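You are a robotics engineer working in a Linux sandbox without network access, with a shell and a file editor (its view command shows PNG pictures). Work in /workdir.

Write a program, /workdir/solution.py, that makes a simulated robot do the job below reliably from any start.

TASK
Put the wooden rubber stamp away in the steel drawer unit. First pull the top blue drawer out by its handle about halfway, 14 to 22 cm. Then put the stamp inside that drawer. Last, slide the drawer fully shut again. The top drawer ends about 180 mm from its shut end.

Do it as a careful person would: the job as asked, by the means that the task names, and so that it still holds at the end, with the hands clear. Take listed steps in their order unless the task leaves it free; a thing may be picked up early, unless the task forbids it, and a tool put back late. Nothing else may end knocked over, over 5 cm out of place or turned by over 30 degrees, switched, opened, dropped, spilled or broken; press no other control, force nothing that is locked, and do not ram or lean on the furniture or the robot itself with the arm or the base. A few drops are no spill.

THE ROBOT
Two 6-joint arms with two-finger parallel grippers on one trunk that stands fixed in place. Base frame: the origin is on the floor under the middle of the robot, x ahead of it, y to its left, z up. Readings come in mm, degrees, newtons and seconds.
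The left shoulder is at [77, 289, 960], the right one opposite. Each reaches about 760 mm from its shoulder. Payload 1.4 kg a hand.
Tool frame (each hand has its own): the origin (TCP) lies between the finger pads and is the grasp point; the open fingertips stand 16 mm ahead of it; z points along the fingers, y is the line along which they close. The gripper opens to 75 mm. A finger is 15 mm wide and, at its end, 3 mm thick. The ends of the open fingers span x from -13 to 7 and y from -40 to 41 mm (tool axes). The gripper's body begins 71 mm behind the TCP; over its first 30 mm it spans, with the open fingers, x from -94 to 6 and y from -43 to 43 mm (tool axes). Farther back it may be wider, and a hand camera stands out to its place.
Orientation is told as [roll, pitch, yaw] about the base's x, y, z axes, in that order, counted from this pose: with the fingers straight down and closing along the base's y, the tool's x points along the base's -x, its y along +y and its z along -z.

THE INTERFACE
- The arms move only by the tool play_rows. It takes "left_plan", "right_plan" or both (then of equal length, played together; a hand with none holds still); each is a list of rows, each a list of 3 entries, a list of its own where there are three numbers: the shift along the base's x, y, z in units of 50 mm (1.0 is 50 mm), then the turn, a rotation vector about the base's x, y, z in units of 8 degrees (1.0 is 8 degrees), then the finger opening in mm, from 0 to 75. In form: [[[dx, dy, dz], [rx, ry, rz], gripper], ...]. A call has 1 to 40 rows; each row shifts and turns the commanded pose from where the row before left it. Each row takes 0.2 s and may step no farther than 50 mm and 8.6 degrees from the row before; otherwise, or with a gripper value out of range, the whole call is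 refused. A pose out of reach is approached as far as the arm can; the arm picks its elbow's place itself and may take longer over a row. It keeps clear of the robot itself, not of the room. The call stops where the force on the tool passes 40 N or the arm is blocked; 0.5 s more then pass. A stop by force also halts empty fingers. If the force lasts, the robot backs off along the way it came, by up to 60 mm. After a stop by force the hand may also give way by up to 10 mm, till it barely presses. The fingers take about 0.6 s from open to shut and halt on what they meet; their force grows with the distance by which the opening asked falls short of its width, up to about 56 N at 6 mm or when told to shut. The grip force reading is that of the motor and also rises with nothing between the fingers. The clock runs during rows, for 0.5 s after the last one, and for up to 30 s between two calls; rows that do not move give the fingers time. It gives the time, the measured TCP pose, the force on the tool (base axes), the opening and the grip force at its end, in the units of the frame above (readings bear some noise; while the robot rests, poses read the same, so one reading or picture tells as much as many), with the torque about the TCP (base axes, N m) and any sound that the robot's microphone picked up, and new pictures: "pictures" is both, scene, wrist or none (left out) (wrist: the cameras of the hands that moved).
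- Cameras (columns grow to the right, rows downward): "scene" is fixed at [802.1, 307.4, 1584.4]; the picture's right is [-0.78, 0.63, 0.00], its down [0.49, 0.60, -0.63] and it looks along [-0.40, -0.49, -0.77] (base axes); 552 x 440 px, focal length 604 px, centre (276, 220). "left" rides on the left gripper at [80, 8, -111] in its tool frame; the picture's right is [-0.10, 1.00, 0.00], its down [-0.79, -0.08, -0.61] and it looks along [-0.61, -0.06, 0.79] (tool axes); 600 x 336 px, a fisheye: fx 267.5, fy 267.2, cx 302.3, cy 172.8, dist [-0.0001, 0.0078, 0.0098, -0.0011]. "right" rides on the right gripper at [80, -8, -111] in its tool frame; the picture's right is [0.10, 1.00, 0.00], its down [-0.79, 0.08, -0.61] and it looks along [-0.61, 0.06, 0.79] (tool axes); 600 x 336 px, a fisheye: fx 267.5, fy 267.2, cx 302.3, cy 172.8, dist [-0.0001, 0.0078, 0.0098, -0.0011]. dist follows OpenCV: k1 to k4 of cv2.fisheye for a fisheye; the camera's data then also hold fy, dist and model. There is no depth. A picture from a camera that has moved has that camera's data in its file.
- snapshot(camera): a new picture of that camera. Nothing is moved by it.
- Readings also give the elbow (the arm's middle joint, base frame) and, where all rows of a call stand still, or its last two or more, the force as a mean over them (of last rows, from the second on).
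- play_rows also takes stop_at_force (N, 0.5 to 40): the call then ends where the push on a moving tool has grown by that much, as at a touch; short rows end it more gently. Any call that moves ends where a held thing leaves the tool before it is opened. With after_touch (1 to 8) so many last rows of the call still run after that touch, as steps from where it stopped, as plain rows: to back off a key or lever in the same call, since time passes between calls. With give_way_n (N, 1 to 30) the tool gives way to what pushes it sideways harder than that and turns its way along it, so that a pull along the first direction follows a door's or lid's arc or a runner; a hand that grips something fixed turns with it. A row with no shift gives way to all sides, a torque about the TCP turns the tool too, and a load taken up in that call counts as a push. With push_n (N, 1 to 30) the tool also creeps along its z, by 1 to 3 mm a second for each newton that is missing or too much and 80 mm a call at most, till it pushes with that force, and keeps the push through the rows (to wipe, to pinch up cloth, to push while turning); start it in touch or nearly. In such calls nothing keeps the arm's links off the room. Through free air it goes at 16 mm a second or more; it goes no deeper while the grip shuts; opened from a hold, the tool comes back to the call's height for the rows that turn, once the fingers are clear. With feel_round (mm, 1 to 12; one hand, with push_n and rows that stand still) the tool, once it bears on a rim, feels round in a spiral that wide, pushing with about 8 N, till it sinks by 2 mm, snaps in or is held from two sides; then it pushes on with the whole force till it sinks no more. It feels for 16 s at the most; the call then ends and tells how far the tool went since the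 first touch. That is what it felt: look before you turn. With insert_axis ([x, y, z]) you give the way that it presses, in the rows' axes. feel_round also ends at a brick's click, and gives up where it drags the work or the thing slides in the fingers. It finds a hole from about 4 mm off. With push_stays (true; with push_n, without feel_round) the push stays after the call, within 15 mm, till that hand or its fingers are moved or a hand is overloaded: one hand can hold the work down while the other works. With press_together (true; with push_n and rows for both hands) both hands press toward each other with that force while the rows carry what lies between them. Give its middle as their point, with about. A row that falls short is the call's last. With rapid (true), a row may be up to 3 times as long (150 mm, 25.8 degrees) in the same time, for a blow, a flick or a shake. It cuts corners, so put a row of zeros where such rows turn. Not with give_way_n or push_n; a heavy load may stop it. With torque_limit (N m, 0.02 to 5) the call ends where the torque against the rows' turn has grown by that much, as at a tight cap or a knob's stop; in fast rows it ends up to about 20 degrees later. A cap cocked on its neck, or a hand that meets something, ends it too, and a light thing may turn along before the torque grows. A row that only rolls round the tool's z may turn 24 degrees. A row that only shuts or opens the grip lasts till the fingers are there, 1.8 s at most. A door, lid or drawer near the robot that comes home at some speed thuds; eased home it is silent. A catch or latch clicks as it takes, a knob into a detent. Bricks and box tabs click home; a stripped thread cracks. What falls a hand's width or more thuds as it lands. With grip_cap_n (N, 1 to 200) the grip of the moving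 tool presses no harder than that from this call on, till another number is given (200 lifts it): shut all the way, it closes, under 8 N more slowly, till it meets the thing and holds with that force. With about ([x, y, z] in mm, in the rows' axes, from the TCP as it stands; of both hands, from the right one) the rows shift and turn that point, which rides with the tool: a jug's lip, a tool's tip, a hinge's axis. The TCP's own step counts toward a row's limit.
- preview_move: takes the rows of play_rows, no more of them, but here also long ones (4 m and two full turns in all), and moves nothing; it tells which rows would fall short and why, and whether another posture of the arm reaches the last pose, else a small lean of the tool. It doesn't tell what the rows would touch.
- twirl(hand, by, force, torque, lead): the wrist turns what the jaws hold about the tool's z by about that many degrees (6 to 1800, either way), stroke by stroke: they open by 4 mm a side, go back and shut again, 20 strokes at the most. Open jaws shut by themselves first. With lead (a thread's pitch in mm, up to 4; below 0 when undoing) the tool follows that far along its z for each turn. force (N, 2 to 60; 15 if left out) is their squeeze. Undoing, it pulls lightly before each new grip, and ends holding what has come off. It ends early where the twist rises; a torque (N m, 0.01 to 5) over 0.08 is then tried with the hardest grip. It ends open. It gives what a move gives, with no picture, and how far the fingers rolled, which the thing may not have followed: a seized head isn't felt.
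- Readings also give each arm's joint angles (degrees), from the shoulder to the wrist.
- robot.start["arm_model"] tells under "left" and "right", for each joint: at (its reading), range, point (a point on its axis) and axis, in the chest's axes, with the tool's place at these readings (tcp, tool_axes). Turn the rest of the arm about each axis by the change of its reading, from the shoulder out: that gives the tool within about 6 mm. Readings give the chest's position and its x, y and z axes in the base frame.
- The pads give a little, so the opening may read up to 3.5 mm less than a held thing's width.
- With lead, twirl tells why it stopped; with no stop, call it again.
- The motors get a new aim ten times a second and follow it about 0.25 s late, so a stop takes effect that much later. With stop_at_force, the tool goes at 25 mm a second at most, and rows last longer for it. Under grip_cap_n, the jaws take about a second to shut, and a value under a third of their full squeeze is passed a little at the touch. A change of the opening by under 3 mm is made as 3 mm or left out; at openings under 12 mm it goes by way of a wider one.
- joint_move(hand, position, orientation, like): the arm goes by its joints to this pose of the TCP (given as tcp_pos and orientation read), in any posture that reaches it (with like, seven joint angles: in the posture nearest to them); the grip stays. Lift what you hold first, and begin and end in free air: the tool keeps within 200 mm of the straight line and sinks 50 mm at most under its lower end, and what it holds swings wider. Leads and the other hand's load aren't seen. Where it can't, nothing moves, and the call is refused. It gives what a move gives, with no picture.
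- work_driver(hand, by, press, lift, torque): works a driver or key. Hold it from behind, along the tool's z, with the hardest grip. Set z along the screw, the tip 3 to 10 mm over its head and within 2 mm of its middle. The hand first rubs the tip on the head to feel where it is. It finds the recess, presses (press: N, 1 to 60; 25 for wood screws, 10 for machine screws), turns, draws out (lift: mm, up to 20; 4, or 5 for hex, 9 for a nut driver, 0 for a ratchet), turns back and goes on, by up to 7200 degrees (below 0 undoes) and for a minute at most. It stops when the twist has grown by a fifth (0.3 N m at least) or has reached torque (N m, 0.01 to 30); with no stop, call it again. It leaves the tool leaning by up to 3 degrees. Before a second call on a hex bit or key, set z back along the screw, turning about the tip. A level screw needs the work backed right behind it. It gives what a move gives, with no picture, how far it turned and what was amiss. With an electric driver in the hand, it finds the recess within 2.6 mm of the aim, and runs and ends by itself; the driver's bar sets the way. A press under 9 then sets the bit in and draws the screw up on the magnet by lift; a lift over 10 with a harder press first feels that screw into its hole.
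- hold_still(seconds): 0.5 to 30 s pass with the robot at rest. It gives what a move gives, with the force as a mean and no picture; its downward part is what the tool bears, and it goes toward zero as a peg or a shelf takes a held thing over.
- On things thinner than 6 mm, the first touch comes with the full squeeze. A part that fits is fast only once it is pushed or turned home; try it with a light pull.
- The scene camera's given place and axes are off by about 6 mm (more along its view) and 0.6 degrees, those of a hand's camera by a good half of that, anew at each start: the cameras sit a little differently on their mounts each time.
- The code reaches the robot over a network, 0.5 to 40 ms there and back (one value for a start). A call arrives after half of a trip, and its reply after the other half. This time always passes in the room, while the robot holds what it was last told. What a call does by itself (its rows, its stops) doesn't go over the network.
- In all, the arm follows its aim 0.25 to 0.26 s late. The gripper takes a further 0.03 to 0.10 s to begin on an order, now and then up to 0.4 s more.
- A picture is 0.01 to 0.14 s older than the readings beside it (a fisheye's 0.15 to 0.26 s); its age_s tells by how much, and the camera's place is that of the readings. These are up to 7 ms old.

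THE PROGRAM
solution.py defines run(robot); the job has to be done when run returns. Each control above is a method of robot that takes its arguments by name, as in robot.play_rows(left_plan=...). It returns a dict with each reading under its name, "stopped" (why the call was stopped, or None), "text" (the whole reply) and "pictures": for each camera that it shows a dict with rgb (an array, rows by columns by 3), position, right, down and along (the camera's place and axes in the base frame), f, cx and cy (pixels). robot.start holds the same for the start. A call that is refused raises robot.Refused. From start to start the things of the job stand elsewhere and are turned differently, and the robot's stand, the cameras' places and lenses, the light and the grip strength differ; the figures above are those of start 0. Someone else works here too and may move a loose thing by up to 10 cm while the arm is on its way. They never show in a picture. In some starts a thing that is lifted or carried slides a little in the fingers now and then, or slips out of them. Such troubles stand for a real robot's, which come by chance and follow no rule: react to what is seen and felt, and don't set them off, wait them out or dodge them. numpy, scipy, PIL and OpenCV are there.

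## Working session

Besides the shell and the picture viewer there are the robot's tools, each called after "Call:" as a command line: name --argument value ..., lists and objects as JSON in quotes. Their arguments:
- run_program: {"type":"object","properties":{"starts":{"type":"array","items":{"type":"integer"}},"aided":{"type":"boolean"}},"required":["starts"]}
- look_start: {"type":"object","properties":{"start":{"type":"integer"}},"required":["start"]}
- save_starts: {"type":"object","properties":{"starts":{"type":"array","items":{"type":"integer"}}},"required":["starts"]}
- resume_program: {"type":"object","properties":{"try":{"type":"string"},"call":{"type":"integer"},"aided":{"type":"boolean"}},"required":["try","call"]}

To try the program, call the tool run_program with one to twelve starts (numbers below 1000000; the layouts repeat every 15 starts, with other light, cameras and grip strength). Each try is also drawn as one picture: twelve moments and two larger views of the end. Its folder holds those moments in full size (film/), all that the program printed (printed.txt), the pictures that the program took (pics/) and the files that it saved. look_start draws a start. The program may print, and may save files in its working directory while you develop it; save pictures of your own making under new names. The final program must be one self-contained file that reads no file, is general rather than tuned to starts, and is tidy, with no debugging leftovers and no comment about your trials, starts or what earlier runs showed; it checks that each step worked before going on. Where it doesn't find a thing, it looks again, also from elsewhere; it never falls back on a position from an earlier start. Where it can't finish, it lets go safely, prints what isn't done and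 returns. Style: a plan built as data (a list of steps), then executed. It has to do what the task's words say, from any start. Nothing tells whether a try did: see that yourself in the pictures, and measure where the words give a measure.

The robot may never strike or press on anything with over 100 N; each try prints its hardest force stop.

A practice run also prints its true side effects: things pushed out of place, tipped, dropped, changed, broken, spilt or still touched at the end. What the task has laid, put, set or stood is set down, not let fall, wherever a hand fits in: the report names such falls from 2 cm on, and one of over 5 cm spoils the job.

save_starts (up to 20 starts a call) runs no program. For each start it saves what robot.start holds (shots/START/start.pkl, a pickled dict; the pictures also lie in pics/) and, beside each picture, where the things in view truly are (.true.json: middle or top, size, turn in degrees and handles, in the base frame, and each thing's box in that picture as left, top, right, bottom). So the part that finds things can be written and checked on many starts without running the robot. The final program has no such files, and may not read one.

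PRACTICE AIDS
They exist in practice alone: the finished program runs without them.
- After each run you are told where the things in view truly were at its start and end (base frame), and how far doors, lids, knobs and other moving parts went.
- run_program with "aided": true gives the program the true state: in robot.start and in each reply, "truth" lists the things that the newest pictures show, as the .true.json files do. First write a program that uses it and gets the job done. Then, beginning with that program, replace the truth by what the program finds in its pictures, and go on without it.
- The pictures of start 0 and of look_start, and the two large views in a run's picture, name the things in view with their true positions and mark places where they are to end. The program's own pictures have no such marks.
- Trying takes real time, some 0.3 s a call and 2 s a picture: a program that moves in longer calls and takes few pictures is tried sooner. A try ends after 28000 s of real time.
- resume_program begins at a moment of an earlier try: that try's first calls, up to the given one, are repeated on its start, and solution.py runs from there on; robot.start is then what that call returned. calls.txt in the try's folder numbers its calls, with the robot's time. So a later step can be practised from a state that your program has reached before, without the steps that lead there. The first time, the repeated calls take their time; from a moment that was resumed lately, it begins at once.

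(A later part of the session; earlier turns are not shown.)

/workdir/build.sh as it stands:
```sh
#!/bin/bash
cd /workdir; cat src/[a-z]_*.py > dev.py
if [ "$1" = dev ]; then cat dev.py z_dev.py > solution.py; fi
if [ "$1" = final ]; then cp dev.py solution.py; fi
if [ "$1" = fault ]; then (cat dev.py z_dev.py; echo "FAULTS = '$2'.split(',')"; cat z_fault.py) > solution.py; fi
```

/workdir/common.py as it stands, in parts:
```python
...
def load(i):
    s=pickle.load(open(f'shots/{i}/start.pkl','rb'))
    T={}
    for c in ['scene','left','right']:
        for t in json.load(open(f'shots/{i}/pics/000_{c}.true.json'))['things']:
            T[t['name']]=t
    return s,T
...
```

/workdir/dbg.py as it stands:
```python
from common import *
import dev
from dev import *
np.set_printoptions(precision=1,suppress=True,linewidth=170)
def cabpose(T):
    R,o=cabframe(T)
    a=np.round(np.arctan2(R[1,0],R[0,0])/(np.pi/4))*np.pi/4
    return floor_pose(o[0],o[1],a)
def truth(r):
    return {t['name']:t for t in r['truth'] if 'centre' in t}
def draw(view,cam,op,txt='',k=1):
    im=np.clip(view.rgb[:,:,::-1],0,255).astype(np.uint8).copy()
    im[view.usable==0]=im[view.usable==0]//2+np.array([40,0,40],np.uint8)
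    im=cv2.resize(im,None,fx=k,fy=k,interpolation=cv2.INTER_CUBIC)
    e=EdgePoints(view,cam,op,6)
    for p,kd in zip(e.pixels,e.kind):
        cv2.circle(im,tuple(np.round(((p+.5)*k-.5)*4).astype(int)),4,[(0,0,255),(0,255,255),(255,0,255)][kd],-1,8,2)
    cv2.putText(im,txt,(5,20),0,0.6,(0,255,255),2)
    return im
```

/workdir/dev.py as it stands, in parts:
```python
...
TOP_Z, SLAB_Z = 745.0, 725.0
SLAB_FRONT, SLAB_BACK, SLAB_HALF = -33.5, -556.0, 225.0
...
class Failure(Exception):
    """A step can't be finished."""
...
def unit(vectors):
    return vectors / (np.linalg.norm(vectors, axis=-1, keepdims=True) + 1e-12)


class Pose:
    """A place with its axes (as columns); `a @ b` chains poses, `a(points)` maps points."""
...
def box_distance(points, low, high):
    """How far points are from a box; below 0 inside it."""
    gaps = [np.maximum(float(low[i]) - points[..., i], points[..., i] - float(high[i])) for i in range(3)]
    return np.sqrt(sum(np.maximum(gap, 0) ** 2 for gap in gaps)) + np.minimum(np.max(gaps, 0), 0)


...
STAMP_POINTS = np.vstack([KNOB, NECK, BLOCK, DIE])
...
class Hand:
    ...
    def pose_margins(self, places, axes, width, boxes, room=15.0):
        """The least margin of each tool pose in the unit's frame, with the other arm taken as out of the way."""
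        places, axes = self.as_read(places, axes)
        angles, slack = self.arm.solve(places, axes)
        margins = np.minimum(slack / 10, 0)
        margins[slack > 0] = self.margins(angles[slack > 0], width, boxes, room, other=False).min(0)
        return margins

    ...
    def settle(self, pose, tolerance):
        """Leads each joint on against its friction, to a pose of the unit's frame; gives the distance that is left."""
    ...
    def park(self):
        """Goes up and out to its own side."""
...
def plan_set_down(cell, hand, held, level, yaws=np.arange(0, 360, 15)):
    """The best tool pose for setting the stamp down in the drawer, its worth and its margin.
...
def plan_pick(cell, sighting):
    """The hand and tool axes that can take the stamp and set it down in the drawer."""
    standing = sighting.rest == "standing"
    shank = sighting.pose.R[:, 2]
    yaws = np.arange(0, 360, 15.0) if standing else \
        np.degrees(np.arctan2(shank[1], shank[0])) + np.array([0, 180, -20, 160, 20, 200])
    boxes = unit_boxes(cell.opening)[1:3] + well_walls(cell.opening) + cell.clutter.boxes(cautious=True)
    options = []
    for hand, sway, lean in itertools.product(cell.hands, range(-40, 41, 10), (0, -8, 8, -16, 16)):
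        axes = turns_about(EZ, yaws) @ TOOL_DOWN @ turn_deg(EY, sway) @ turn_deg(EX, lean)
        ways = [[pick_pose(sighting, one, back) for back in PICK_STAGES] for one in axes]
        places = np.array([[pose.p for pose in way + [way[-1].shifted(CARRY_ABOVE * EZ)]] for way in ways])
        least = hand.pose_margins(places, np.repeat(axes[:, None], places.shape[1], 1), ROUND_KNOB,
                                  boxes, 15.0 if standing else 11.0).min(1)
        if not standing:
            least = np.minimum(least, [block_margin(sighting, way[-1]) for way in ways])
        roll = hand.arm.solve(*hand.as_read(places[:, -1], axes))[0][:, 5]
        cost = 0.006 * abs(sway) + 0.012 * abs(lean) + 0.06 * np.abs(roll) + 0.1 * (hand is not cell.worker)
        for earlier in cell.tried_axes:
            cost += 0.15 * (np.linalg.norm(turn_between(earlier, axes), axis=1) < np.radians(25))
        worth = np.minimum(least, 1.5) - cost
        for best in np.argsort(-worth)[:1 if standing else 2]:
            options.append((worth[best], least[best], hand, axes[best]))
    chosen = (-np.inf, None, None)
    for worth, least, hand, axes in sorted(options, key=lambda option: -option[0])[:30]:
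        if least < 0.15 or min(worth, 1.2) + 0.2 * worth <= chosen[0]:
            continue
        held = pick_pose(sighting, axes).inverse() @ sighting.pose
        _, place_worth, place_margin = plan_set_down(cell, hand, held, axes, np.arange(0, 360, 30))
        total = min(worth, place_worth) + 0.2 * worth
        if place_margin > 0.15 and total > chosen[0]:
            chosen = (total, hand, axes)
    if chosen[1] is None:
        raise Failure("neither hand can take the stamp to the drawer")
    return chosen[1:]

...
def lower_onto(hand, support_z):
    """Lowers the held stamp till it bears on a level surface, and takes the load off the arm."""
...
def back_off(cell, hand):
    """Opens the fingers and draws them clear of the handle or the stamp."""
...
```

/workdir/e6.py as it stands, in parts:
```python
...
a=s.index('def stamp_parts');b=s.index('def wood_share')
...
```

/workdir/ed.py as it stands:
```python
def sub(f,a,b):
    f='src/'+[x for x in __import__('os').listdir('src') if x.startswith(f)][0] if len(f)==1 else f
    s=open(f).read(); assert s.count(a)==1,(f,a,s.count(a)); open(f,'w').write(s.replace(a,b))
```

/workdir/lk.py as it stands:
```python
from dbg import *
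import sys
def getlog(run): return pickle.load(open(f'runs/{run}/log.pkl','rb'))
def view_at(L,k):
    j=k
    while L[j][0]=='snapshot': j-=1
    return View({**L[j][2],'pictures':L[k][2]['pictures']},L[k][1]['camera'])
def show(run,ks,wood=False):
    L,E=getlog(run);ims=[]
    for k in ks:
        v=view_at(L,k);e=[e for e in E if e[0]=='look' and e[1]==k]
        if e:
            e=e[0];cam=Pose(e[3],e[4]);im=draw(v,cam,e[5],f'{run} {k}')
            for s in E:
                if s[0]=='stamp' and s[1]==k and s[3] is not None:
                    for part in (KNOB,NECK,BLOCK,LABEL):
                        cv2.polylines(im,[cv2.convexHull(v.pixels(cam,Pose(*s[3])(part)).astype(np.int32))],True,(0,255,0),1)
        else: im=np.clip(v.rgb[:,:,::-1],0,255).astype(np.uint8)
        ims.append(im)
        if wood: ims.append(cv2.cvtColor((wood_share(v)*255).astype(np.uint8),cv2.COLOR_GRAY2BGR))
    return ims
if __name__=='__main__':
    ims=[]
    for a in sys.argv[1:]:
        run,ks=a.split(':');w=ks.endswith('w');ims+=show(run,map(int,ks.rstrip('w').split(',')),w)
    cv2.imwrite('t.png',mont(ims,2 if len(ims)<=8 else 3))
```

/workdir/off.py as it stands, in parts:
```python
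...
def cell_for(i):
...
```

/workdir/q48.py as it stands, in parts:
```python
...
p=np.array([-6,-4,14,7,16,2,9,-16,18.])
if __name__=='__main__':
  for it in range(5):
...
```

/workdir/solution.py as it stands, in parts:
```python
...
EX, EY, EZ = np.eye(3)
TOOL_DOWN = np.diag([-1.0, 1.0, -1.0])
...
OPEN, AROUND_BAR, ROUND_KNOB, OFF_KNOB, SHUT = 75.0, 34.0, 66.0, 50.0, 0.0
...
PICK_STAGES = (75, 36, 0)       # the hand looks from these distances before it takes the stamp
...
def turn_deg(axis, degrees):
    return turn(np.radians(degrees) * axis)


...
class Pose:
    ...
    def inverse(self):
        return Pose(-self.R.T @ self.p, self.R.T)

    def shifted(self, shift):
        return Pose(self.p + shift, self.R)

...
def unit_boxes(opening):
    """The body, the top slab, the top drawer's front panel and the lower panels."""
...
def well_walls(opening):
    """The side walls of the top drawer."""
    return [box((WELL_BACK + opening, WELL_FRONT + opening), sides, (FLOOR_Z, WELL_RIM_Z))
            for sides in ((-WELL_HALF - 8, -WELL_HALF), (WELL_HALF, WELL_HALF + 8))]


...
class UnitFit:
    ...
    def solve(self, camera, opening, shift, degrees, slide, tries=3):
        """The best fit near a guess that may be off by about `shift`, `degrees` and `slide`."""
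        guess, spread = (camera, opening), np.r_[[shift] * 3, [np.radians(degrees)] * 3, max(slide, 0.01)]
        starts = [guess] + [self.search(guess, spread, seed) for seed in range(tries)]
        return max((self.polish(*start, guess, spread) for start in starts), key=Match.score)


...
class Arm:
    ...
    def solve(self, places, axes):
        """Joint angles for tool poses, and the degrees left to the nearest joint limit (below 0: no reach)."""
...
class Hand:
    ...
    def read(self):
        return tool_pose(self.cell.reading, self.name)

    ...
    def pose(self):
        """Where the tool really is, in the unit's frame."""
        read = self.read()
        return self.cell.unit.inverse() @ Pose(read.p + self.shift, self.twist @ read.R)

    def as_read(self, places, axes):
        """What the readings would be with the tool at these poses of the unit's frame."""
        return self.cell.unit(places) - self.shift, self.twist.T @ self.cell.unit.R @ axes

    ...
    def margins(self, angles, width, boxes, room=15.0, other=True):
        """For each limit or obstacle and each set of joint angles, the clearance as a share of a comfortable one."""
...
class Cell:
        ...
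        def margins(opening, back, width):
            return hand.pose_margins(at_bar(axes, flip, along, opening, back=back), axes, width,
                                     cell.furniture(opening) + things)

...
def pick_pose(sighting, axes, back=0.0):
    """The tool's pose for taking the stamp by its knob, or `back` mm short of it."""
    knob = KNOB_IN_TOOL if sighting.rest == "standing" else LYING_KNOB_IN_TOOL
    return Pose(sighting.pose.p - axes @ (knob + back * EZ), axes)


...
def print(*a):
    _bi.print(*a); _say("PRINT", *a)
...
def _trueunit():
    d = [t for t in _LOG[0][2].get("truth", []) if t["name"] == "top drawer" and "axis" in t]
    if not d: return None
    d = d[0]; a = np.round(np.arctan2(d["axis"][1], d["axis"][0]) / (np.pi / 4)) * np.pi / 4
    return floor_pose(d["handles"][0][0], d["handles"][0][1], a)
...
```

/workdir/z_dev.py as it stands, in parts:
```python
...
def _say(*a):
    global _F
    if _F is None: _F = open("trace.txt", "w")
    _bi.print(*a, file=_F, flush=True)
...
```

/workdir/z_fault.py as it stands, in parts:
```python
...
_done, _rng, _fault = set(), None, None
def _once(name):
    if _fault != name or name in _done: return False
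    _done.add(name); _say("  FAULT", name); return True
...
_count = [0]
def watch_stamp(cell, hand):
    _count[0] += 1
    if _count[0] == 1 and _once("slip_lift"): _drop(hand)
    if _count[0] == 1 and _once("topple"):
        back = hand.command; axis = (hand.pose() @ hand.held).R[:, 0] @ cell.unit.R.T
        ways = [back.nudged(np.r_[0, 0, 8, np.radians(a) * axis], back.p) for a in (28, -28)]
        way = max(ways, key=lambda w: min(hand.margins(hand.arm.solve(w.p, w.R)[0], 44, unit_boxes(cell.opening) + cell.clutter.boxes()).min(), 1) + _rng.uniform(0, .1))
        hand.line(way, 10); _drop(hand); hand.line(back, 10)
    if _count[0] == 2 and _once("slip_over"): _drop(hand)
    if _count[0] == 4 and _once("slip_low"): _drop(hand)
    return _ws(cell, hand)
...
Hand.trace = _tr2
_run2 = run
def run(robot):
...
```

View /workdir/runs/036_start39/film.png

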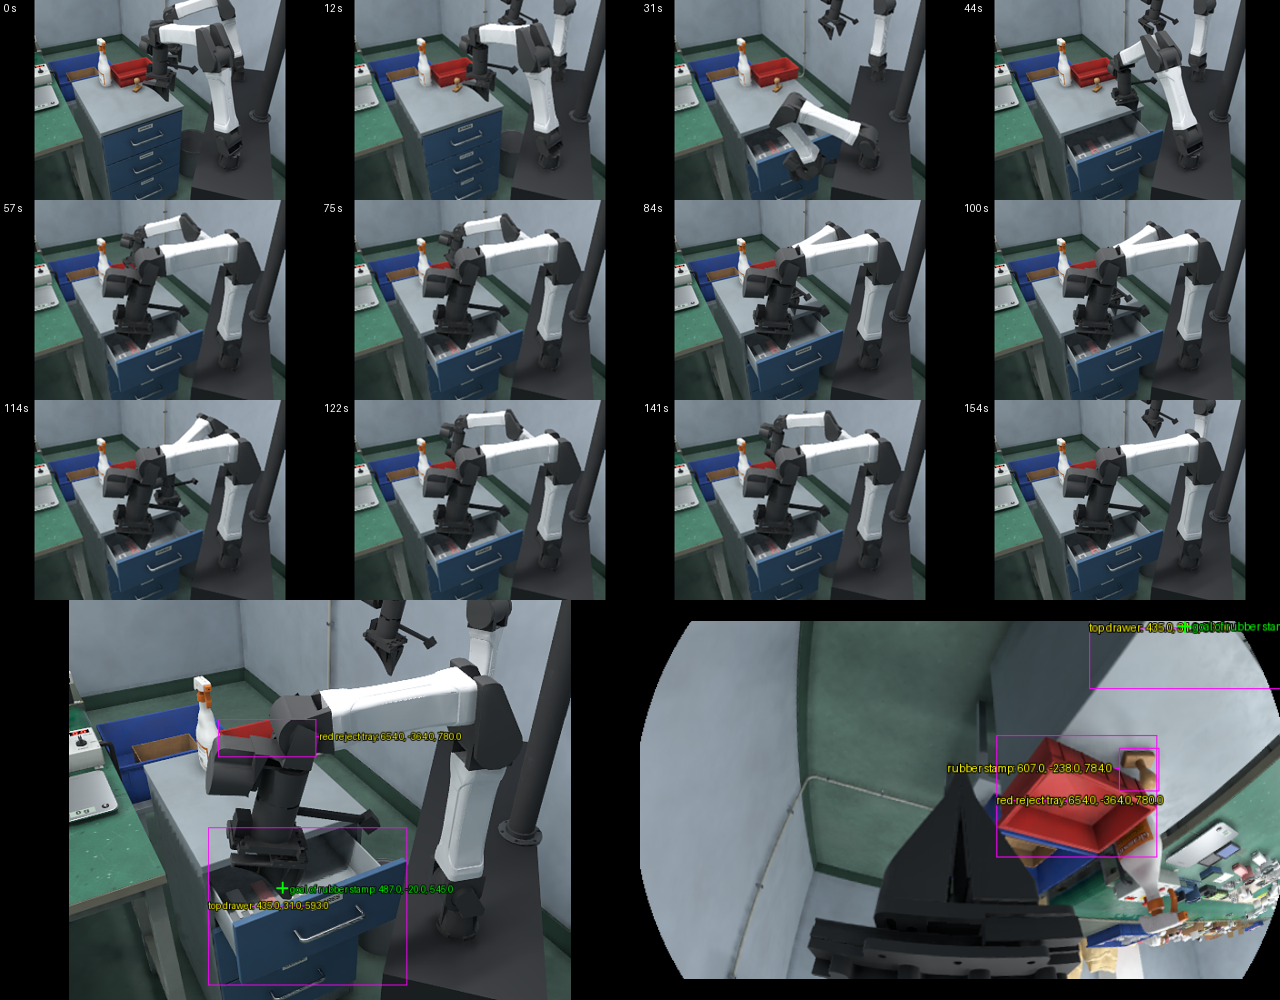

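```bash
cd /workdir && cat off.py; cat > replay.py <<'E'
import pickle,sys,os,numpy as np,tempfile
class Stop(BaseException): pass
class Replay:
    class Refused(Exception): pass
    def __init__(s,L,upto): s.L=L;s.start=L[0][2];s.i=0;s.upto=upto
    def __getattr__(s,name):
        def call(**k):
            s.i+=1
            if s.i>s.upto or s.i>=len(s.L): raise Stop()
            assert s.L[s.i][0]==name,(s.i,name,s.L[s.i][0])
            return s.L[s.i][2]
        return call
def replay(run,upto):
    L,E=pickle.load(open(f'/workdir/runs/{run}/log.pkl','rb'))
    G={'__name__':'sol'};cwd=os.getcwd();os.chdir(tempfile.mkdtemp())
    exec(compile(open(f'/workdir/runs/{run}/solution.py').read(),'sol','exec'),G)
    cells=[];init=G['Cell'].__init__
    def i2(c,r): cells.append(c);init(c,r)
    G['Cell'].__init__=i2
    try: G['run'](Replay(L,upto))
    except Stop: pass
    os.chdir(cwd)
    return G,cells[0],L
E
cat > q54.py <<'E'
from replay import *
G,c,L=replay('036_start39',57);globals().update(G)
print(c.stamp.pose.p,c.clutter.boxes(True))
U=_trueunit()
print([ (t['name'],U.inverse()(t['centre']),t.get('size')) for t in L[0][2]['truth'] if 'centre' in t])
h=c.hands[1]
for du in (0,10,20,30):
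    s=c.stamp._replace(pose=c.stamp.pose.shifted(du*EX))
    boxes = unit_boxes(c.opening)[1:3] + well_walls(c.opening) + c.clutter.boxes(cautious=True)
    out=[]
    for sway in range(-40,41,10):
      for lean in (0,-8,8,-16,16):
        for yaw in np.arange(0,360,15.):
            ax=turn_deg(EZ,yaw)@TOOL_DOWN@turn_deg(EY,sway)@turn_deg(EX,lean)
            P=np.array([pick_pose(s,ax,b).p for b in PICK_STAGES]+[pick_pose(s,ax).p+25*EZ])
            q,sl=h.arm.solve(*h.as_read(P,np.array([ax]*4)))
            if sl.min()<0: continue
            m=h.margins(q,ROUND_KNOB,boxes,15.,False).min(1);out.append((m.min(),yaw,sway,lean,m))
    out.sort(key=lambda o:-o[0]);print(du,len(out))
    for o in out[:3]: print('  ',np.round(o[:4],2),o[4].round(2).tolist())
E
OMP_NUM_THREADS=1 python q54.py
```

```text
from dbg import *
import os,time,copy
class FakeRobot:
    class Refused(Exception): pass
    def __init__(s,start): s.start=start
    def snapshot(s,camera): return s.start
_fu=dev.find_unit
def cell_for(i):
    s,T=load(i);c=Cell(FakeRobot(s));f=f'cache/{i}.pkl';os.makedirs('cache',exist_ok=True)
    def fu(views):
        if not os.path.exists(f):
            r=_fu(views);pickle.dump(((r[0].p,r[0].R),[(v.name,k.p,k.R,w) for v,k,w in r[1]]),open(f,'wb'))
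        a,b=pickle.load(open(f,'rb'));V={v.name:v for v in views}
        return Pose(*a),[(V[n],Pose(p,R),w) for n,p,R,w in b]
    dev.find_unit=fu;dev.find_stamp=find_stamp;survey(c);return c,T
fault: topple
put the stamp in the drawer: the stamp slipped from the fingers
put the stamp in the drawer: neither hand can take the stamp to the drawer
[-331.8   65.9  807.3] [(array([-568.,  -21.,  745.]), array([-340.,  231.,  817.])), (array([-519., -101.,  745.]), array([-389.,   -1., 1020.]))]
[('top drawer', array([-179.6,   -0. ,  593. ]), None), ('rubber stamp', array([-288.5,   77.8,  784. ]), [62.0, 32.0, 78.0]), ('red reject tray', array([-432.7,  124.5,  780. ]), [252.0, 172.0, 70.0]), ('spray bottle trigger', array([-405.9,  -50.9,  970. ]), None), ('spray bottle', array([-442.6,  -50.9,  880. ]), [111.0, 58.0, 270.0])]
0 231
   [ -0. 180. -10.  -8.] [0.71, 8.98, 3.04, 24.11, 18.09, 12.07, -0.04, 0.16]
   [ -0.1 180.  -20.    0. ] [0.99, 9.4, 3.37, 23.56, 17.97, 12.3, -0.04, -0.05]
   [ -0.1 180.  -30.    0. ] [2.1, 10.71, 3.4, 22.12, 18.0, 12.35, -0.09, 0.95]
10 247
   [  0.6 180.  -30.    0. ] [2.26, 10.93, 3.4, 21.54, 17.82, 12.08, 0.58, 1.47]
   [  0.5 180.  -20.    0. ] [1.31, 9.81, 3.37, 22.96, 17.79, 12.05, 0.63, 0.54]
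   [  0.5 180.  -40.    0. ] [2.9, 11.55, 3.43, 19.53, 17.85, 12.13, 0.53, 2.44]
20 258
   [  1.2 180.  -30.    0. ] [2.4, 11.13, 3.4, 20.97, 17.66, 11.86, 1.24, 2.06]
   [  1.2 180.  -40.    0. ] [3.0, 11.69, 3.43, 18.98, 17.69, 11.9, 1.2, 3.07]
   [  1.2 180.  -20.   -8. ] [2.39, 11.15, 3.07, 22.36, 17.77, 11.64, 1.18, 1.69]
30 268
   [  1.9 180.  -30.    0. ] [2.54, 11.31, 3.4, 20.4, 17.53, 11.66, 1.91, 2.68]
   [  1.9 180.  -40.    0. ] [3.1, 11.83, 3.43, 18.44, 17.56, 11.7, 1.86, 3.72]
   [  1.8 180.  -20.    0. ] [1.78, 10.42, 3.37, 21.78, 17.51, 11.62, 1.94, 1.76]
```

```bash
cd /workdir && ./build.sh && OMP_NUM_THREADS=1 python lk.py 036_start39:28,37,50,57,53,87
```

```text
(no output)
```

View /workdir/t.png

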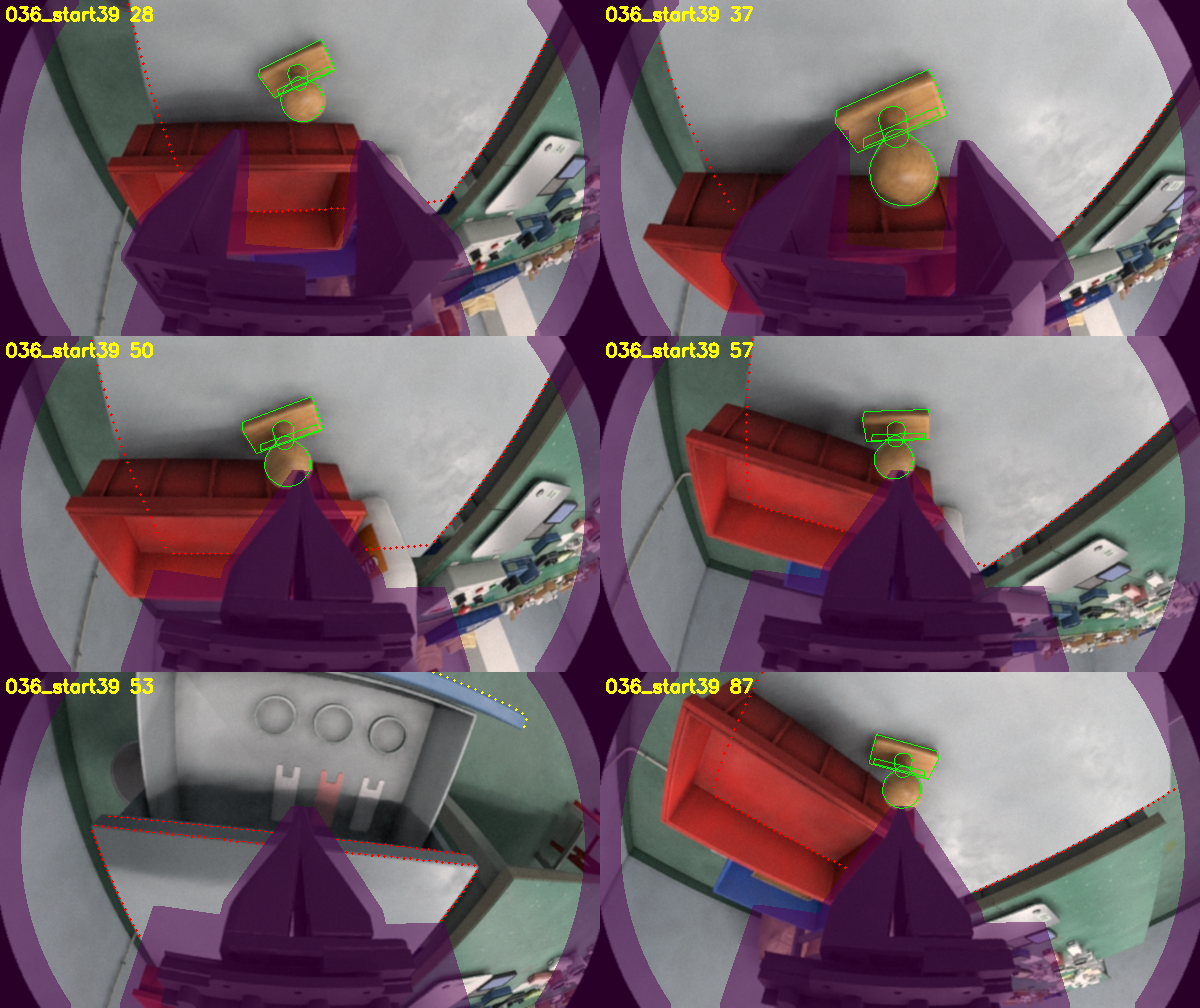

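```bash
cd /workdir && cat > q55.py <<'E'
from off import *
import sys
rng=np.random.default_rng(1)
tot=[0,0,0]
for i in range(int(sys.argv[1]),15,2):
    c,T=cell_for(i);c.opening=165. if i in(6,13) else 180.
    for h in c.hands: h.shift=np.zeros(3);h.twist=np.eye(3)
    floor=np.zeros(1)
    s0=c.stamp;boxes=c.clutter.boxes();fails=[];n=0
    while n<24:
        m=rng.normal(size=2);m*=rng.uniform(30,100)/np.linalg.norm(m)
        P=Pose(s0.pose.p+(*m,0),turn_deg(EZ,rng.uniform(-40,40))@s0.pose.R)
        pts=P(STAMP_POINTS)
        if pts[:,0].max()>SLAB_FRONT-3 or np.abs(pts[:,1]).max()>222 or min(box_distance(pts,*b).min() for b in boxes)<0: continue
        n+=1;res=[]
        for du in (0,-18):
            try: plan_pick(c,s0._replace(pose=P.shifted(du*EX)));res.append(1)
            except Failure: res.append(0)
        tot[0]+=1;tot[1]+=res[0];tot[2]+=res[1]
        if not all(res): fails.append((P.p[:2].round().tolist(),res))
    print(i,s0.pose.p[:2].round(),[(b[0][:2].round().tolist(),b[1][:2].round().tolist()) for b in c.clutter.boxes(True)],fails,flush=True)
print(tot)
E
(OMP_NUM_THREADS=1 timeout 570 python q55.py 0 > o1.txt 2>&1 &  OMP_NUM_THREADS=1 timeout 570 python q55.py 1 > o2.txt 2>&1; wait); cat o1.txt o2.txt
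```

```text
0 [-150. -107.] [([-550.0, -81.0], [-340.0, 189.0]), ([-556.0, -225.0], [-380.0, 225.0])] []
2 [-295.  -21.] [([-568.0, -141.0], [-382.0, 135.0]), ([-555.0, -221.0], [-425.0, -121.0])] [([-339.0, 39.0], [1, 0]), ([-346.0, 13.0], [1, 0]), ([-355.0, -57.0], [1, 0]), ([-350.0, -32.0], [1, 0]), ([-336.0, 50.0], [1, 0])]
4 [-118.  -35.] [([-538.0, -39.0], [-340.0, 81.0]), ([-507.0, -143.0], [-377.0, -43.0])] []
6 [-103.  121.] [([-424.0, -141.0], [-238.0, 141.0]), ([-411.0, -227.0], [-281.0, -127.0])] []
8 [-242. -107.] [([-568.0, -177.0], [-370.0, 141.0]), ([-561.0, -275.0], [-431.0, -175.0])] []
10 [-52.  82.] [([-550.0, -51.0], [-316.0, 219.0]), ([-556.0, -225.0], [-356.0, 225.0])] []
12 [-82. 105.] [([-550.0, -33.0], [-340.0, 231.0]), ([-507.0, -131.0], [-377.0, -31.0])] []
14 [-218.  -62.] [([-520.0, -123.0], [-310.0, 153.0]), ([-556.0, -225.0], [-350.0, 225.0])] [([-242.0, -150.0], [0, 0]), ([-253.0, -128.0], [0, 0]), ([-217.0, -145.0], [0, 0]), ([-241.0, -139.0], [0, 0])]
[192, 188, 183]
1 [-142.  103.] [([-412.0, -153.0], [-220.0, 129.0]), ([-405.0, -233.0], [-275.0, -133.0])] [([-192.0, 92.0], [1, 0]), ([-198.0, 64.0], [1, 0])]
3 [-244.  166.] [([-550.0, 9.0], [-340.0, 231.0]), ([-507.0, -95.0], [-377.0, 5.0])] []
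5 [-167.   15.] [([-520.0, -129.0], [-304.0, 147.0]), ([-483.0, -233.0], [-353.0, -133.0])] []
7 [-127.   57.] [([-568.0, -123.0], [-394.0, 141.0]), ([-556.0, -225.0], [-434.0, 225.0])] []
9 [-292.   79.] [([-544.0, 3.0], [-340.0, 231.0]), ([-513.0, -101.0], [-383.0, -1.0])] []
11 [-162.   -2.] [([-454.0, -123.0], [-256.0, 147.0]), ([-381.0, -227.0], [-251.0, -127.0])] []
13 [-169.   29.] [([-484.0, -135.0], [-274.0, 159.0]), ([-465.0, -221.0], [-335.0, -121.0])] [([-250.0, 3.0], [0, 0]), ([-219.0, -47.0], [1, 0]), ([-228.0, 12.0], [1, 0])]
[168, 167, 163]
```

```bash
cd /workdir && cat > q56.py <<'E'
from off import *
for i,pts in ((14,[(-242,-150),(-217,-145),(-253,-128)]),(13,[(-250,3)])):
  c,T=cell_for(i);c.opening=180.
  for h in c.hands: h.shift=np.zeros(3);h.twist=np.eye(3)
  U=cabpose(T);print(i,c.unit.p,[(t['name'],U.inverse()(t['centre']).round()) for t in (T.values() if isinstance(T,dict) else T) if 'centre' in t])
  for p in pts:
    s=c.stamp._replace(pose=Pose((*p,c.stamp.pose.p[2]),c.stamp.pose.R));print(p,c.unit(s.pose.p))
    boxes = unit_boxes(c.opening)[1:3] + well_walls(c.opening) + c.clutter.boxes(cautious=True)
    for h in c.hands:
      out=[]
      for sway in range(-60,61,10):
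       for lean in (0,-8,8,-16,16):
        for yaw in np.arange(0,360,15.):
            ax=turn_deg(EZ,yaw)@TOOL_DOWN@turn_deg(EY,sway)@turn_deg(EX,lean)
            P=np.array([pick_pose(s,ax,b).p for b in PICK_STAGES]+[pick_pose(s,ax).p+25*EZ])
            q,sl=h.arm.solve(*h.as_read(P,np.array([ax]*4)))
            if sl.min()<0: continue
            m=h.margins(q,ROUND_KNOB,boxes,15.,False).min(1);out.append((m.min(),yaw,sway,lean,m,ax))
      out.sort(key=lambda o:-o[0]);print(' ',h.name,len(out))
      for o in out[:3]+[o for o in out if abs(o[2])<=40][:2]:
          held=pick_pose(s,o[5]).inverse()@s.pose
          print('    ',np.round(o[:4],2),o[4].round(2).tolist(),np.round(plan_set_down(c,h,held,o[5])[1:],2))
E
OMP_NUM_THREADS=1 python q56.py
```

```text
14 [438.4 -37.6   0. ] [('top drawer', array([-180.,   -0.,  593.])), ('rubber stamp', array([-218.,  -62.,  784.]))]
(-242, -150) [ 715.5 -102.8  806.7]
  left 0
  right 35
     [  1.2 225.  -60.    0. ] [1.86, 8.87, 1.18, 15.07, 9.83, 15.66, 2.24, 4.68] [1.2 1.4]
     [  1.2 240.  -60.    0. ] [2.09, 9.21, 1.18, 17.71, 9.86, 14.09, 2.06, 4.02] [1.2 1.4]
     [  1.2 255.  -60.    0. ] [1.95, 9.05, 1.18, 20.05, 9.93, 13.18, 1.79, 3.54] [1.2 1.4]
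(-217, -145) [694.3 -88.6 806.7]
  left 0
  right 51
     [  1.8 270.  -50.   16. ] [1.81, 9.28, 2.67, 19.53, 9.56, 14.74, 3.59, 6.07] [1.2 1.4]
     [  1.8 225.  -50.  -16. ] [1.78, 9.24, 2.67, 17.14, 10.05, 15.65, 3.57, 4.3] [1.1 1.3]
     [  1.8 210.  -50.  -16. ] [1.75, 9.18, 2.67, 14.76, 10.22, 17.06, 4.02, 4.97] [1.1 1.3]
(-253, -128) [ 707.7 -126.1  806.7]
  left 0
  right 48
     [  1.6 210.  -50.  -16. ] [1.71, 9.16, 2.67, 16.8, 10.37, 16.26, 1.62, 2.57] [1.1 1.3]
     [  1.4 225.  -50.   -8. ] [1.52, 8.97, 2.81, 18.13, 10.21, 15.59, 1.38, 2.51] [1.2 1.4]
     [  1.3 195.  -50.  -16. ] [1.32, 8.64, 2.67, 14.98, 10.32, 18.13, 2.06, 3.47] [1.1 1.3]
13 [438.5 -65.9   0. ] [('top drawer', array([-180.,   -0.,  593.])), ('rubber stamp', array([-184.,   30.,  784.]))]
(-250, 3) [688.5 -66.7 807.3]
  left 0
  right 50
     [  0.9 180.  -50.    0. ] [0.99, 8.21, 2.9, 13.65, 14.06, 13.78, 0.88, 6.52] [1.2 1.4]
     [  0.8 180.  -60.    0. ] [2.22, 9.39, 1.22, 11.98, 14.09, 13.79, 0.84, 7.39] [1.1 1.3]
     [  0.8 195.  -60.   16. ] [2.12, 9.16, 1.08, 11.85, 13.9, 13.36, 0.8, 7.06] [1.1 1.3]
```

```bash
cd /workdir && cat > q57.py <<'E'
from off import *
for i in range(15):
    c,T=cell_for(i);c.opening=165. if i in(6,13) else 180.
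    for h in c.hands: h.shift=np.zeros(3);h.twist=np.eye(3)
    t=time.time();h,a=plan_pick(c,c.stamp);print(i,h.name,a[:,2].round(2).tolist(),a[:,0].round(2).tolist())
E
OMP_NUM_THREADS=1 python q57.py > o1.txt; python - <<'E'
from ed import sub
sub('j','''    """The hand and tool axes that can take the stamp and set it down in the drawer."""
''','''    """The hand and tool axes that can take the stamp and set it down in the drawer.

    A very flat hand, or one that comes close to other things, is the last choice.
    """
''')
sub('j','''    boxes = unit_boxes(cell.opening)[1:3] + well_walls(cell.opening) + cell.clutter.boxes(cautious=True)
    options = []
    for hand, sway, lean in itertools.product(cell.hands, range(-40, 41, 10), (0, -8, 8, -16, 16)):
''','''    fixed, things = unit_boxes(cell.opening)[1:3] + well_walls(cell.opening), cell.clutter.boxes(cautious=True)
    options = []
    for hand, sway, lean in itertools.product(cell.hands, range(-60, 41, 10), (0, -8, 8, -16, 16)):
''')
sub('j','''        least = hand.pose_margins(places, np.repeat(axes[:, None], places.shape[1], 1), ROUND_KNOB,
                                  boxes, 15.0 if standing else 11.0).min(1)
        if not standing:
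''','''        least, by_things = (hand.pose_margins(places, np.repeat(axes[:, None], places.shape[1], 1), ROUND_KNOB,
                                              boxes, 15.0 if standing else 11.0).min(1) for boxes in (fixed, things))
        if not standing:
''')
sub('j','''        worth = np.minimum(least, 1.5) - cost
        for best in np.argsort(-worth)[:1 if standing else 2]:
            options.append((worth[best], least[best], hand, axes[best]))
    chosen = (-np.inf, None, None)
    for worth, least, hand, axes in sorted(options, key=lambda option: -option[0])[:30]:
        if least < 0.15 or min(worth, 1.2) + 0.2 * worth <= chosen[0]:
            continue
''','''        worth = np.minimum(np.minimum(least, by_things), 1.5) - cost - 0.7 * (abs(sway) > 40)
        worth[(least < 0.15) | (by_things < -0.7)] = -np.inf
        options += [(worth[best], hand, axes[best]) for best in np.argsort(-worth)[:1 if standing else 2]]
    chosen = (-np.inf, None, None)
    for worth, hand, axes in sorted(options, key=lambda option: -option[0])[:30]:
        if min(worth, 1.2) + 0.2 * worth <= chosen[0]:
            break
''')
E
./build.sh; OMP_NUM_THREADS=1 python q57.py > o2.txt; diff o1.txt o2.txt && echo same; cat o2.txt
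```

```text
same
0 right [-0.25, -0.43, -0.87] [0.43, 0.75, -0.5]
1 right [-0.43, -0.25, -0.87] [0.75, 0.43, -0.5]
2 left [-0.25, 0.43, -0.87] [0.43, -0.75, -0.5]
3 right [0.0, 0.0, -1.0] [0.87, 0.5, 0.0]
4 right [-0.14, 0.0, -0.99] [0.0, 1.0, 0.0]
5 right [-0.17, 0.0, -0.98] [-0.98, 0.0, 0.17]
6 right [-0.36, -0.37, -0.86] [0.75, 0.43, -0.5]
7 right [0.0, 0.0, -1.0] [1.0, -0.0, 0.0]
8 right [-0.32, -0.56, -0.77] [0.38, 0.66, -0.64]
9 right [-0.07, -0.12, -0.99] [-0.87, 0.5, 0.0]
10 right [-0.09, 0.15, -0.98] [-0.49, 0.85, 0.17]
11 right [0.0, 0.0, -1.0] [0.0, 1.0, 0.0]
12 right [0.12, -0.07, -0.99] [0.5, 0.87, 0.0]
13 right [-0.55, -0.0, -0.83] [0.75, 0.43, -0.5]
14 right [-0.32, -0.56, -0.77] [0.38, 0.66, -0.64]
```

```bash
cd /workdir && (OMP_NUM_THREADS=1 timeout 570 python q55.py 0 > o1.txt 2>&1 &  OMP_NUM_THREADS=1 timeout 570 python q55.py 1 > o2.txt 2>&1; wait); cat o1.txt o2.txt | sed 's/\[(\[-[0-9][0-9][0-9].0, -\?[0-9.]*\], \[.*\])\] \[/ [/'
```

```text
0 [-150. -107.]  []
2 [-295.  -21.]  []
4 [-118.  -35.]  []
6 [-103.  121.]  []
8 [-242. -107.]  []
10 [-52.  82.]  []
12 [-82. 105.]  []
14 [-218.  -62.]  []
[192, 192, 192]
1 [-142.  103.]  []
3 [-244.  166.]  []
5 [-167.   15.]  []
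7 [-127.   57.]  []
9 [-292.   79.]  []
11 [-162.   -2.]  []
13 [-169.   29.]  []
[168, 168, 168]
```

```bash
cd /workdir && python - <<'E'
s=open('z_fault.py').read()
s=s.replace('''    if _count[0] == 2 and _once("slip_over")''','''    if _count[0] == 1 and _once("relocate"):
        start = hand.pose(); best = None
        for _ in range(300):
            m = _rng.normal(size=2); m *= _rng.uniform(10, 100) / np.linalg.norm(m); goal = start.shifted((*m, 0))
            pts = (goal @ hand.held)(STAMP_POINTS); gap = min(box_distance(pts, *b).min() for b in cell.clutter.boxes())
            if pts[:, 0].max() > SLAB_FRONT - 5 or np.abs(pts[:, 1]).max() > 215 or gap < 0: continue
            ok = hand.pose_margins(np.array([goal.p - 30 * EZ, goal.p + 40 * EZ]), np.array([goal.R] * 2), 50, unit_boxes(cell.opening) + cell.clutter.boxes()).min()
            if ok > 0.1 and (best is None or gap + _rng.uniform(0, 3) < best[0]): best = (gap, goal, m)
        _say("  relocate", best[0], best[2]); hand.settle(best[1], 5); lower_onto(hand, TOP_Z); back_off(cell, hand); hand.park()
        raise Failure("relocated")
    if _count[0] == 2 and _once("slip_over")''')
s=s.replace('''_run2 = run''','''_ppk = plan_pick
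def plan_pick(cell, sighting):
    if _fault == "flat":
        import builtins
        lo = int(_rng.choice((-60, -50)))
        globals()["range"] = lambda *a: builtins.range(lo, lo + 1) if a == (-60, 41, 10) else builtins.range(*a)
        try: return _ppk(cell, sighting)
        except Failure: _say("  no flat pick")
        finally: del globals()["range"]
    return _ppk(cell, sighting)
_run2 = run''')
open('z_fault.py','w').write(s)
E
./build.sh fault flat
```

```text
(no output)
```

Call:
run_program --starts '[14,13,2,8,1,9,29,28]' --aided true

```text
start 14: the program ran to its end; ended at 151 s after 81 calls; force stops 0; side effects: none; picture: runs/037_start14/film.png
truly, at the start (base frame, mm): top drawer middle [563.0, -167.0, 593.0], slid to 0.0 (shut 0.0, open 360.0); rubber stamp middle [634.0, -151.0, 784.0], turned 86.0 degrees
truly, at the end (base frame, mm): top drawer middle [563.0, -167.0, 593.0], slid to -0.0 (shut 0.0, open 360.0); rubber stamp middle [545.0, -119.0, 596.0], turned 116.0 degrees
truly, parts that move: top drawer slides from 0 (shut) to 360 (open) mm: 0 at the start, 0 to 180.7 on the way, -0 at the end; middle drawer slides from 0 (shut) to 360 (open) mm: 0 at the start, 0 to 0 on the way, 0 at the end; spray bottle trigger turns from 0 (shut) to 20 (open) degrees: -0 at the start, -0 to -0 on the way, -0 at the end
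fault: flat
The stamp is in the top drawer, and the drawer is shut.

start 13: the program ran to its end; ended at 185 s after 108 calls; force stops 0; side effects: none; picture: runs/037_start13/film.png
truly, at the start (base frame, mm): top drawer middle [617.0, -70.0, 593.0], slid to 0.0 (shut 0.0, open 360.0); rubber stamp middle [621.0, -100.0, 784.0], turned -95.0 degrees
truly, at the end (base frame, mm): top drawer middle [617.0, -70.0, 593.0], slid to -0.0 (shut 0.0, open 360.0); rubber stamp middle [581.0, -17.0, 596.0], turned -19.0 degrees
truly, parts that move: top drawer slides from 0 (shut) to 360 (open) mm: 0 at the start, 0 to 180.3 on the way, -0 at the end; middle drawer slides from 0 (shut) to 360 (open) mm: 0 at the start, 0 to 0 on the way, 0 at the end; spray bottle trigger turns from 0 (shut) to 20 (open) degrees: -0 at the start, -0 to -0 on the way, -0 at the end; kitchen scale tare button slides from 0 (shut) to 2 (open) mm: -0 at the start, -0 to -0 on the way, -0 at the end
fault: flat
The stamp is in the top drawer, and the drawer is shut.

start 2: the program ran to its end; ended at 158 s after 82 calls; force stops 0; side effects: none; picture: runs/037_start2/film.png
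truly, at the start (base frame, mm): top drawer middle [556.0, 104.0, 593.0], slid to 0.0 (shut 0.0, open 360.0); rubber stamp middle [621.0, 198.0, 784.0], turned -60.0 degrees; spray bottle trigger middle [623.0, 418.0, 970.0], turned to -0.0 degrees (shut 0.0, open 20.0); kitchen scale tare button middle [416.0, 480.0, 769.0], slid to -0.0 (shut 0.0, open 2.0); spray bottle middle [649.0, 444.0, 880.0], turned 45.0 degrees
truly, at the end (base frame, mm): top drawer middle [556.0, 104.0, 593.0], slid to -0.0 (shut 0.0, open 360.0); spray bottle trigger middle [623.0, 418.0, 970.0], turned to -0.0 degrees (shut 0.0, open 20.0); kitchen scale middle [438.0, 580.0, 759.0], turned -45.0 degrees; ink pad middle [321.0, 711.0, 758.0], turned -45.0 degrees; spray bottle middle [649.0, 444.0, 880.0], turned 45.0 degrees; belt stop button middle [568.0, 724.0, 813.0], slid to -0.0 (shut 0.0, open 4.0); belt start button middle [528.0, 763.0, 813.0], slid to -0.0 (shut 0.0, open 4.0)
truly, parts that move: top drawer slides from 0 (shut) to 360 (open) mm: 0 at the start, 0 to 181.9 on the way, -0 at the end; spray bottle trigger turns from 0 (shut) to 20 (open) degrees: -0 at the start, -0 to -0 on the way, -0 at the end; kitchen scale tare button slides from 0 (shut) to 2 (open) mm: -0 at the start, -0 to -0 on the way, -0 at the end; belt stop button slides from 0 (shut) to 4 (open) mm: -0 at the start, -0 to -0 on the way, -0 at the end; belt start button slides from 0 (shut) to 4 (open) mm: -0 at the start, -0 to -0 on the way, -0 at the end; belt speed dial turns from 0 (shut) to 180 (open) degrees: 0 at the start, 0 to 0 on the way, 0 at the end; middle drawer slides from 0 (shut) to 360 (open) mm: 0 at the start, 0 to 0 on the way, 0 at the end
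fault: flat
The stamp is in the top drawer, and the drawer is shut.

start 8: the program ran to its end; ended at 173 s after 93 calls; force stops 0; side effects: none; picture: runs/037_start8/film.png
truly, at the start (base frame, mm): top drawer middle [528.0, -203.0, 593.0], slid to 0.0 (shut 0.0, open 360.0); rubber stamp middle [619.0, -179.0, 784.0], turned 143.0 degrees
truly, at the end (base frame, mm): top drawer middle [528.0, -203.0, 593.0], slid to -0.0 (shut 0.0, open 360.0); rubber stamp middle [547.0, -119.0, 596.0], turned 174.0 degrees
truly, parts that move: top drawer slides from 0 (shut) to 360 (open) mm: 0 at the start, 0 to 181.5 on the way, -0 at the end; middle drawer slides from 0 (shut) to 360 (open) mm: 0 at the start, 0 to 0 on the way, 0 at the end; spray bottle trigger turns from 0 (shut) to 20 (open) degrees: -0 at the start, -0 to -0 on the way, -0 at the end; kitchen scale tare button slides from 0 (shut) to 2 (open) mm: -0 at the start, -0 to -0 on the way, -0 at the end
fault: flat
The stamp is in the top drawer, and the drawer is shut.

start 1: the program ran to its end; ended at 187 s after 110 calls; force stops 0; side effects: none; picture: runs/037_start1/film.png
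truly, at the start (base frame, mm): top drawer middle [617.0, 30.0, 593.0], slid to 0.0 (shut 0.0, open 360.0); rubber stamp middle [584.0, -84.0, 784.0], turned 114.0 degrees; spray bottle trigger middle [737.0, 205.0, 970.0], turned to -0.0 degrees (shut 0.0, open 20.0); spray bottle middle [774.0, 205.0, 880.0], turned 0.0 degrees; red reject tray middle [764.0, 30.0, 780.0], turned -90.0 degrees
truly, at the end (base frame, mm): top drawer middle [617.0, 30.0, 593.0], slid to -0.0 (shut 0.0, open 360.0)
truly, parts that move: top drawer slides from 0 (shut) to 360 (open) mm: 0 at the start, 0 to 178.5 on the way, -0 at the end; spray bottle trigger turns from 0 (shut) to 20 (open) degrees: -0 at the start, -0 to -0 on the way, -0 at the end; middle drawer slides from 0 (shut) to 360 (open) mm: 0 at the start, 0 to 0 on the way, 0 at the end
fault: flat
The stamp is in the top drawer, and the drawer is shut.

start 9: the program ran to its end; ended at 197 s after 98 calls; force stops 0; side effects: none; picture: runs/037_start9/film.png
truly, at the start (base frame, mm): top drawer middle [563.0, -97.0, 593.0], slid to 0.0 (shut 0.0, open 360.0); rubber stamp middle [586.0, -229.0, 784.0], turned 77.0 degrees
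truly, at the end (base frame, mm): top drawer middle [563.0, -97.0, 593.0], slid to -0.0 (shut 0.0, open 360.0); rubber stamp middle [494.0, -83.0, 565.0], turned 134.0 degrees; red reject tray middle [654.0, -364.0, 780.0], turned -135.0 degrees
truly, parts that move: top drawer slides from 0 (shut) to 360 (open) mm: 0 at the start, 0 to 182.1 on the way, -0 at the end; middle drawer slides from 0 (shut) to 360 (open) mm: 0 at the start, 0 to 0 on the way, 0 at the end; spray bottle trigger turns from 0 (shut) to 20 (open) degrees: -0 at the start, -0 to -0 on the way, -0 at the end
fault: flat
The stamp is in the top drawer, and the drawer is shut.

start 29: the program ran to its end; ended at 154 s after 81 calls; force stops 0; side effects: none; picture: runs/037_start29/film.png
truly, at the start (base frame, mm): top drawer middle [563.0, -167.0, 593.0], slid to 0.0 (shut 0.0, open 360.0); rubber stamp middle [634.0, -151.0, 784.0], turned 86.0 degrees
truly, at the end (base frame, mm): top drawer middle [563.0, -167.0, 593.0], slid to -0.0 (shut 0.0, open 360.0); rubber stamp middle [479.0, -168.0, 567.0], turned 124.0 degrees
truly, parts that move: top drawer slides from 0 (shut) to 360 (open) mm: 0 at the start, 0 to 182.4 on the way, -0 at the end; middle drawer slides from 0 (shut) to 360 (open) mm: 0 at the start, 0 to 0 on the way, 0 at the end; spray bottle trigger turns from 0 (shut) to 20 (open) degrees: -0 at the start, -0 to -0 on the way, -0 at the end
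fault: flat
The stamp is in the top drawer, and the drawer is shut.

start 28: the program ran to its end; ended at 180 s after 106 calls; force stops 0; side effects: none; picture: runs/037_start28/film.png
truly, at the start (base frame, mm): top drawer middle [617.0, -70.0, 593.0], slid to 0.0 (shut 0.0, open 360.0); rubber stamp middle [621.0, -100.0, 784.0], turned -95.0 degrees
truly, at the end (base frame, mm): top drawer middle [617.0, -70.0, 593.0], slid to -0.0 (shut 0.0, open 360.0)
truly, parts that move: top drawer slides from 0 (shut) to 360 (open) mm: 0 at the start, 0 to 182.7 on the way, -0 at the end; middle drawer slides from 0 (shut) to 360 (open) mm: 0 at the start, 0 to 0 on the way, 0 at the end; spray bottle trigger turns from 0 (shut) to 20 (open) degrees: -0 at the start, -0 to -0 on the way, -0 at the end
fault: flat
The stamp is in the top drawer, and the drawer is shut.
```

```bash
cd /workdir && grep -E "plan_pick|no flat|plan_set_down|thud|leant|PRINT" runs/037*/trace.txt | cut -c1-200; ./build.sh fault relocate
```

```text
runs/037_start1/trace.txt:PRINT fault: flat
runs/037_start1/trace.txt:  plan_pick ['left', ('z', [-0.84, 0.22, -0.5], 'x', [0.48, -0.13, -0.87])] 0.1s
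runs/037_start1/trace.txt:  plan_set_down [(array([ 44.1, 133. , 603.2]), 'z', [-0.01, 0.87, -0.5], 'x', [-0.0, -0.5, -0.87]), 1.12, 1.4] 0.1s
runs/037_start1/trace.txt:PRINT The stamp is in the top drawer, and the drawer is shut.
runs/037_start13/trace.txt:PRINT fault: flat
runs/037_start13/trace.txt:  plan_pick ['right', ('z', [-0.87, 0.0, -0.5], 'x', [0.5, -0.0, -0.87])] 0.1s
runs/037_start13/trace.txt:  plan_set_down [(array([ 42.9, -49.4, 603.8]), 'z', [-0.22, -0.84, -0.5], 'x', [0.13, 0.48, -0.86]), 0.71, 1.23] 0.1s
runs/037_start13/trace.txt:PRINT The stamp is in the top drawer, and the drawer is shut.
runs/037_start14/trace.txt:PRINT fault: flat
runs/037_start14/trace.txt:  plan_pick ['right', ('z', [-0.43, -0.75, -0.5], 'x', [0.25, 0.43, -0.87])] 0.1s
runs/037_start14/trace.txt:  plan_set_down [(array([ 45.7,  -9.9, 601.2]), 'z', [0.0, -0.86, -0.5], 'x', [0.0, 0.5, -0.86]), 0.9, 1.4] 0.1s
runs/037_start14/trace.txt:PRINT The stamp is in the top drawer, and the drawer is shut.
runs/037_start2/trace.txt:PRINT fault: flat
runs/037_start2/trace.txt:  plan_pick ['left', ('z', [-0.43, 0.75, -0.5], 'x', [0.25, -0.43, -0.87])] 0.1s
runs/037_start2/trace.txt:  plan_set_down [(array([ 47.5, 126.7, 603.8]), 'z', [-0.0, 0.86, -0.5], 'x', [0.0, -0.5, -0.86]), 1.22, 1.4] 0.1s
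runs/037_start2/trace.txt:PRINT The stamp is in the top drawer, and the drawer is shut.
runs/037_start28/trace.txt:PRINT fault: flat
runs/037_start28/trace.txt:  plan_pick ['right', ('z', [-0.84, -0.22, -0.5], 'x', [0.48, 0.13, -0.87])] 0.1s
runs/037_start28/trace.txt:  plan_set_down [(array([ 46.9, -37.4, 606. ]), 'z', [-0.22, -0.84, -0.49], 'x', [0.13, 0.48, -0.87]), 0.87, 1.4] 0.1s
runs/037_start28/trace.txt:PRINT The stamp is in the top drawer, and the drawer is shut.
runs/037_start29/trace.txt:PRINT fault: flat
runs/037_start29/trace.txt:  plan_pick ['right', ('z', [-0.43, -0.75, -0.5], 'x', [0.25, 0.43, -0.87])] 0.1s
runs/037_start29/trace.txt:  plan_set_down [(array([ 47. ,  -2.6, 602.7]), 'z', [-0.0, -0.86, -0.51], 'x', [0.0, 0.51, -0.86]), 0.9, 1.4] 0.1s
runs/037_start29/trace.txt:PRINT The stamp is in the top drawer, and the drawer is shut.
runs/037_start8/trace.txt:PRINT fault: flat
runs/037_start8/trace.txt:  plan_pick ['right', ('z', [-0.38, -0.66, -0.64], 'x', [0.32, 0.56, -0.77])] 0.1s
runs/037_start8/trace.txt:  plan_set_down [(array([ 44.3, -53. , 600.3]), 'z', [-0.0, -0.76, -0.65], 'x', [-0.0, 0.65, -0.76]), 0.9, 1.4] 0.1s
runs/037_start8/trace.txt:PRINT The stamp is in the top drawer, and the drawer is shut.
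runs/037_start9/trace.txt:PRINT fault: flat
runs/037_start9/trace.txt:  plan_pick ['right', ('z', [-0.84, -0.22, -0.5], 'x', [0.48, 0.13, -0.87])] 0.1s
runs/037_start9/trace.txt:  plan_pick ['right', ('z', [-0.43, -0.75, -0.5], 'x', [0.25, 0.43, -0.87])] 0.1s
runs/037_start9/trace.txt:  plan_pick ['right', ('z', [-0.84, -0.22, -0.5], 'x', [0.48, 0.13, -0.87])] 0.1s
runs/037_start9/trace.txt:  plan_pick ['right', ('z', [-0.38, -0.66, -0.64], 'x', [0.32, 0.56, -0.77])] 0.1s
runs/037_start9/trace.txt:  plan_set_down [(array([ 43.2,  -7.6, 603.3]), 'z', [-0.0, -0.76, -0.65], 'x', [0.0, 0.65, -0.76]), 0.9, 1.4] 0.1s
runs/037_start9/trace.txt:PRINT The stamp is in the top drawer, and the drawer is shut.
```

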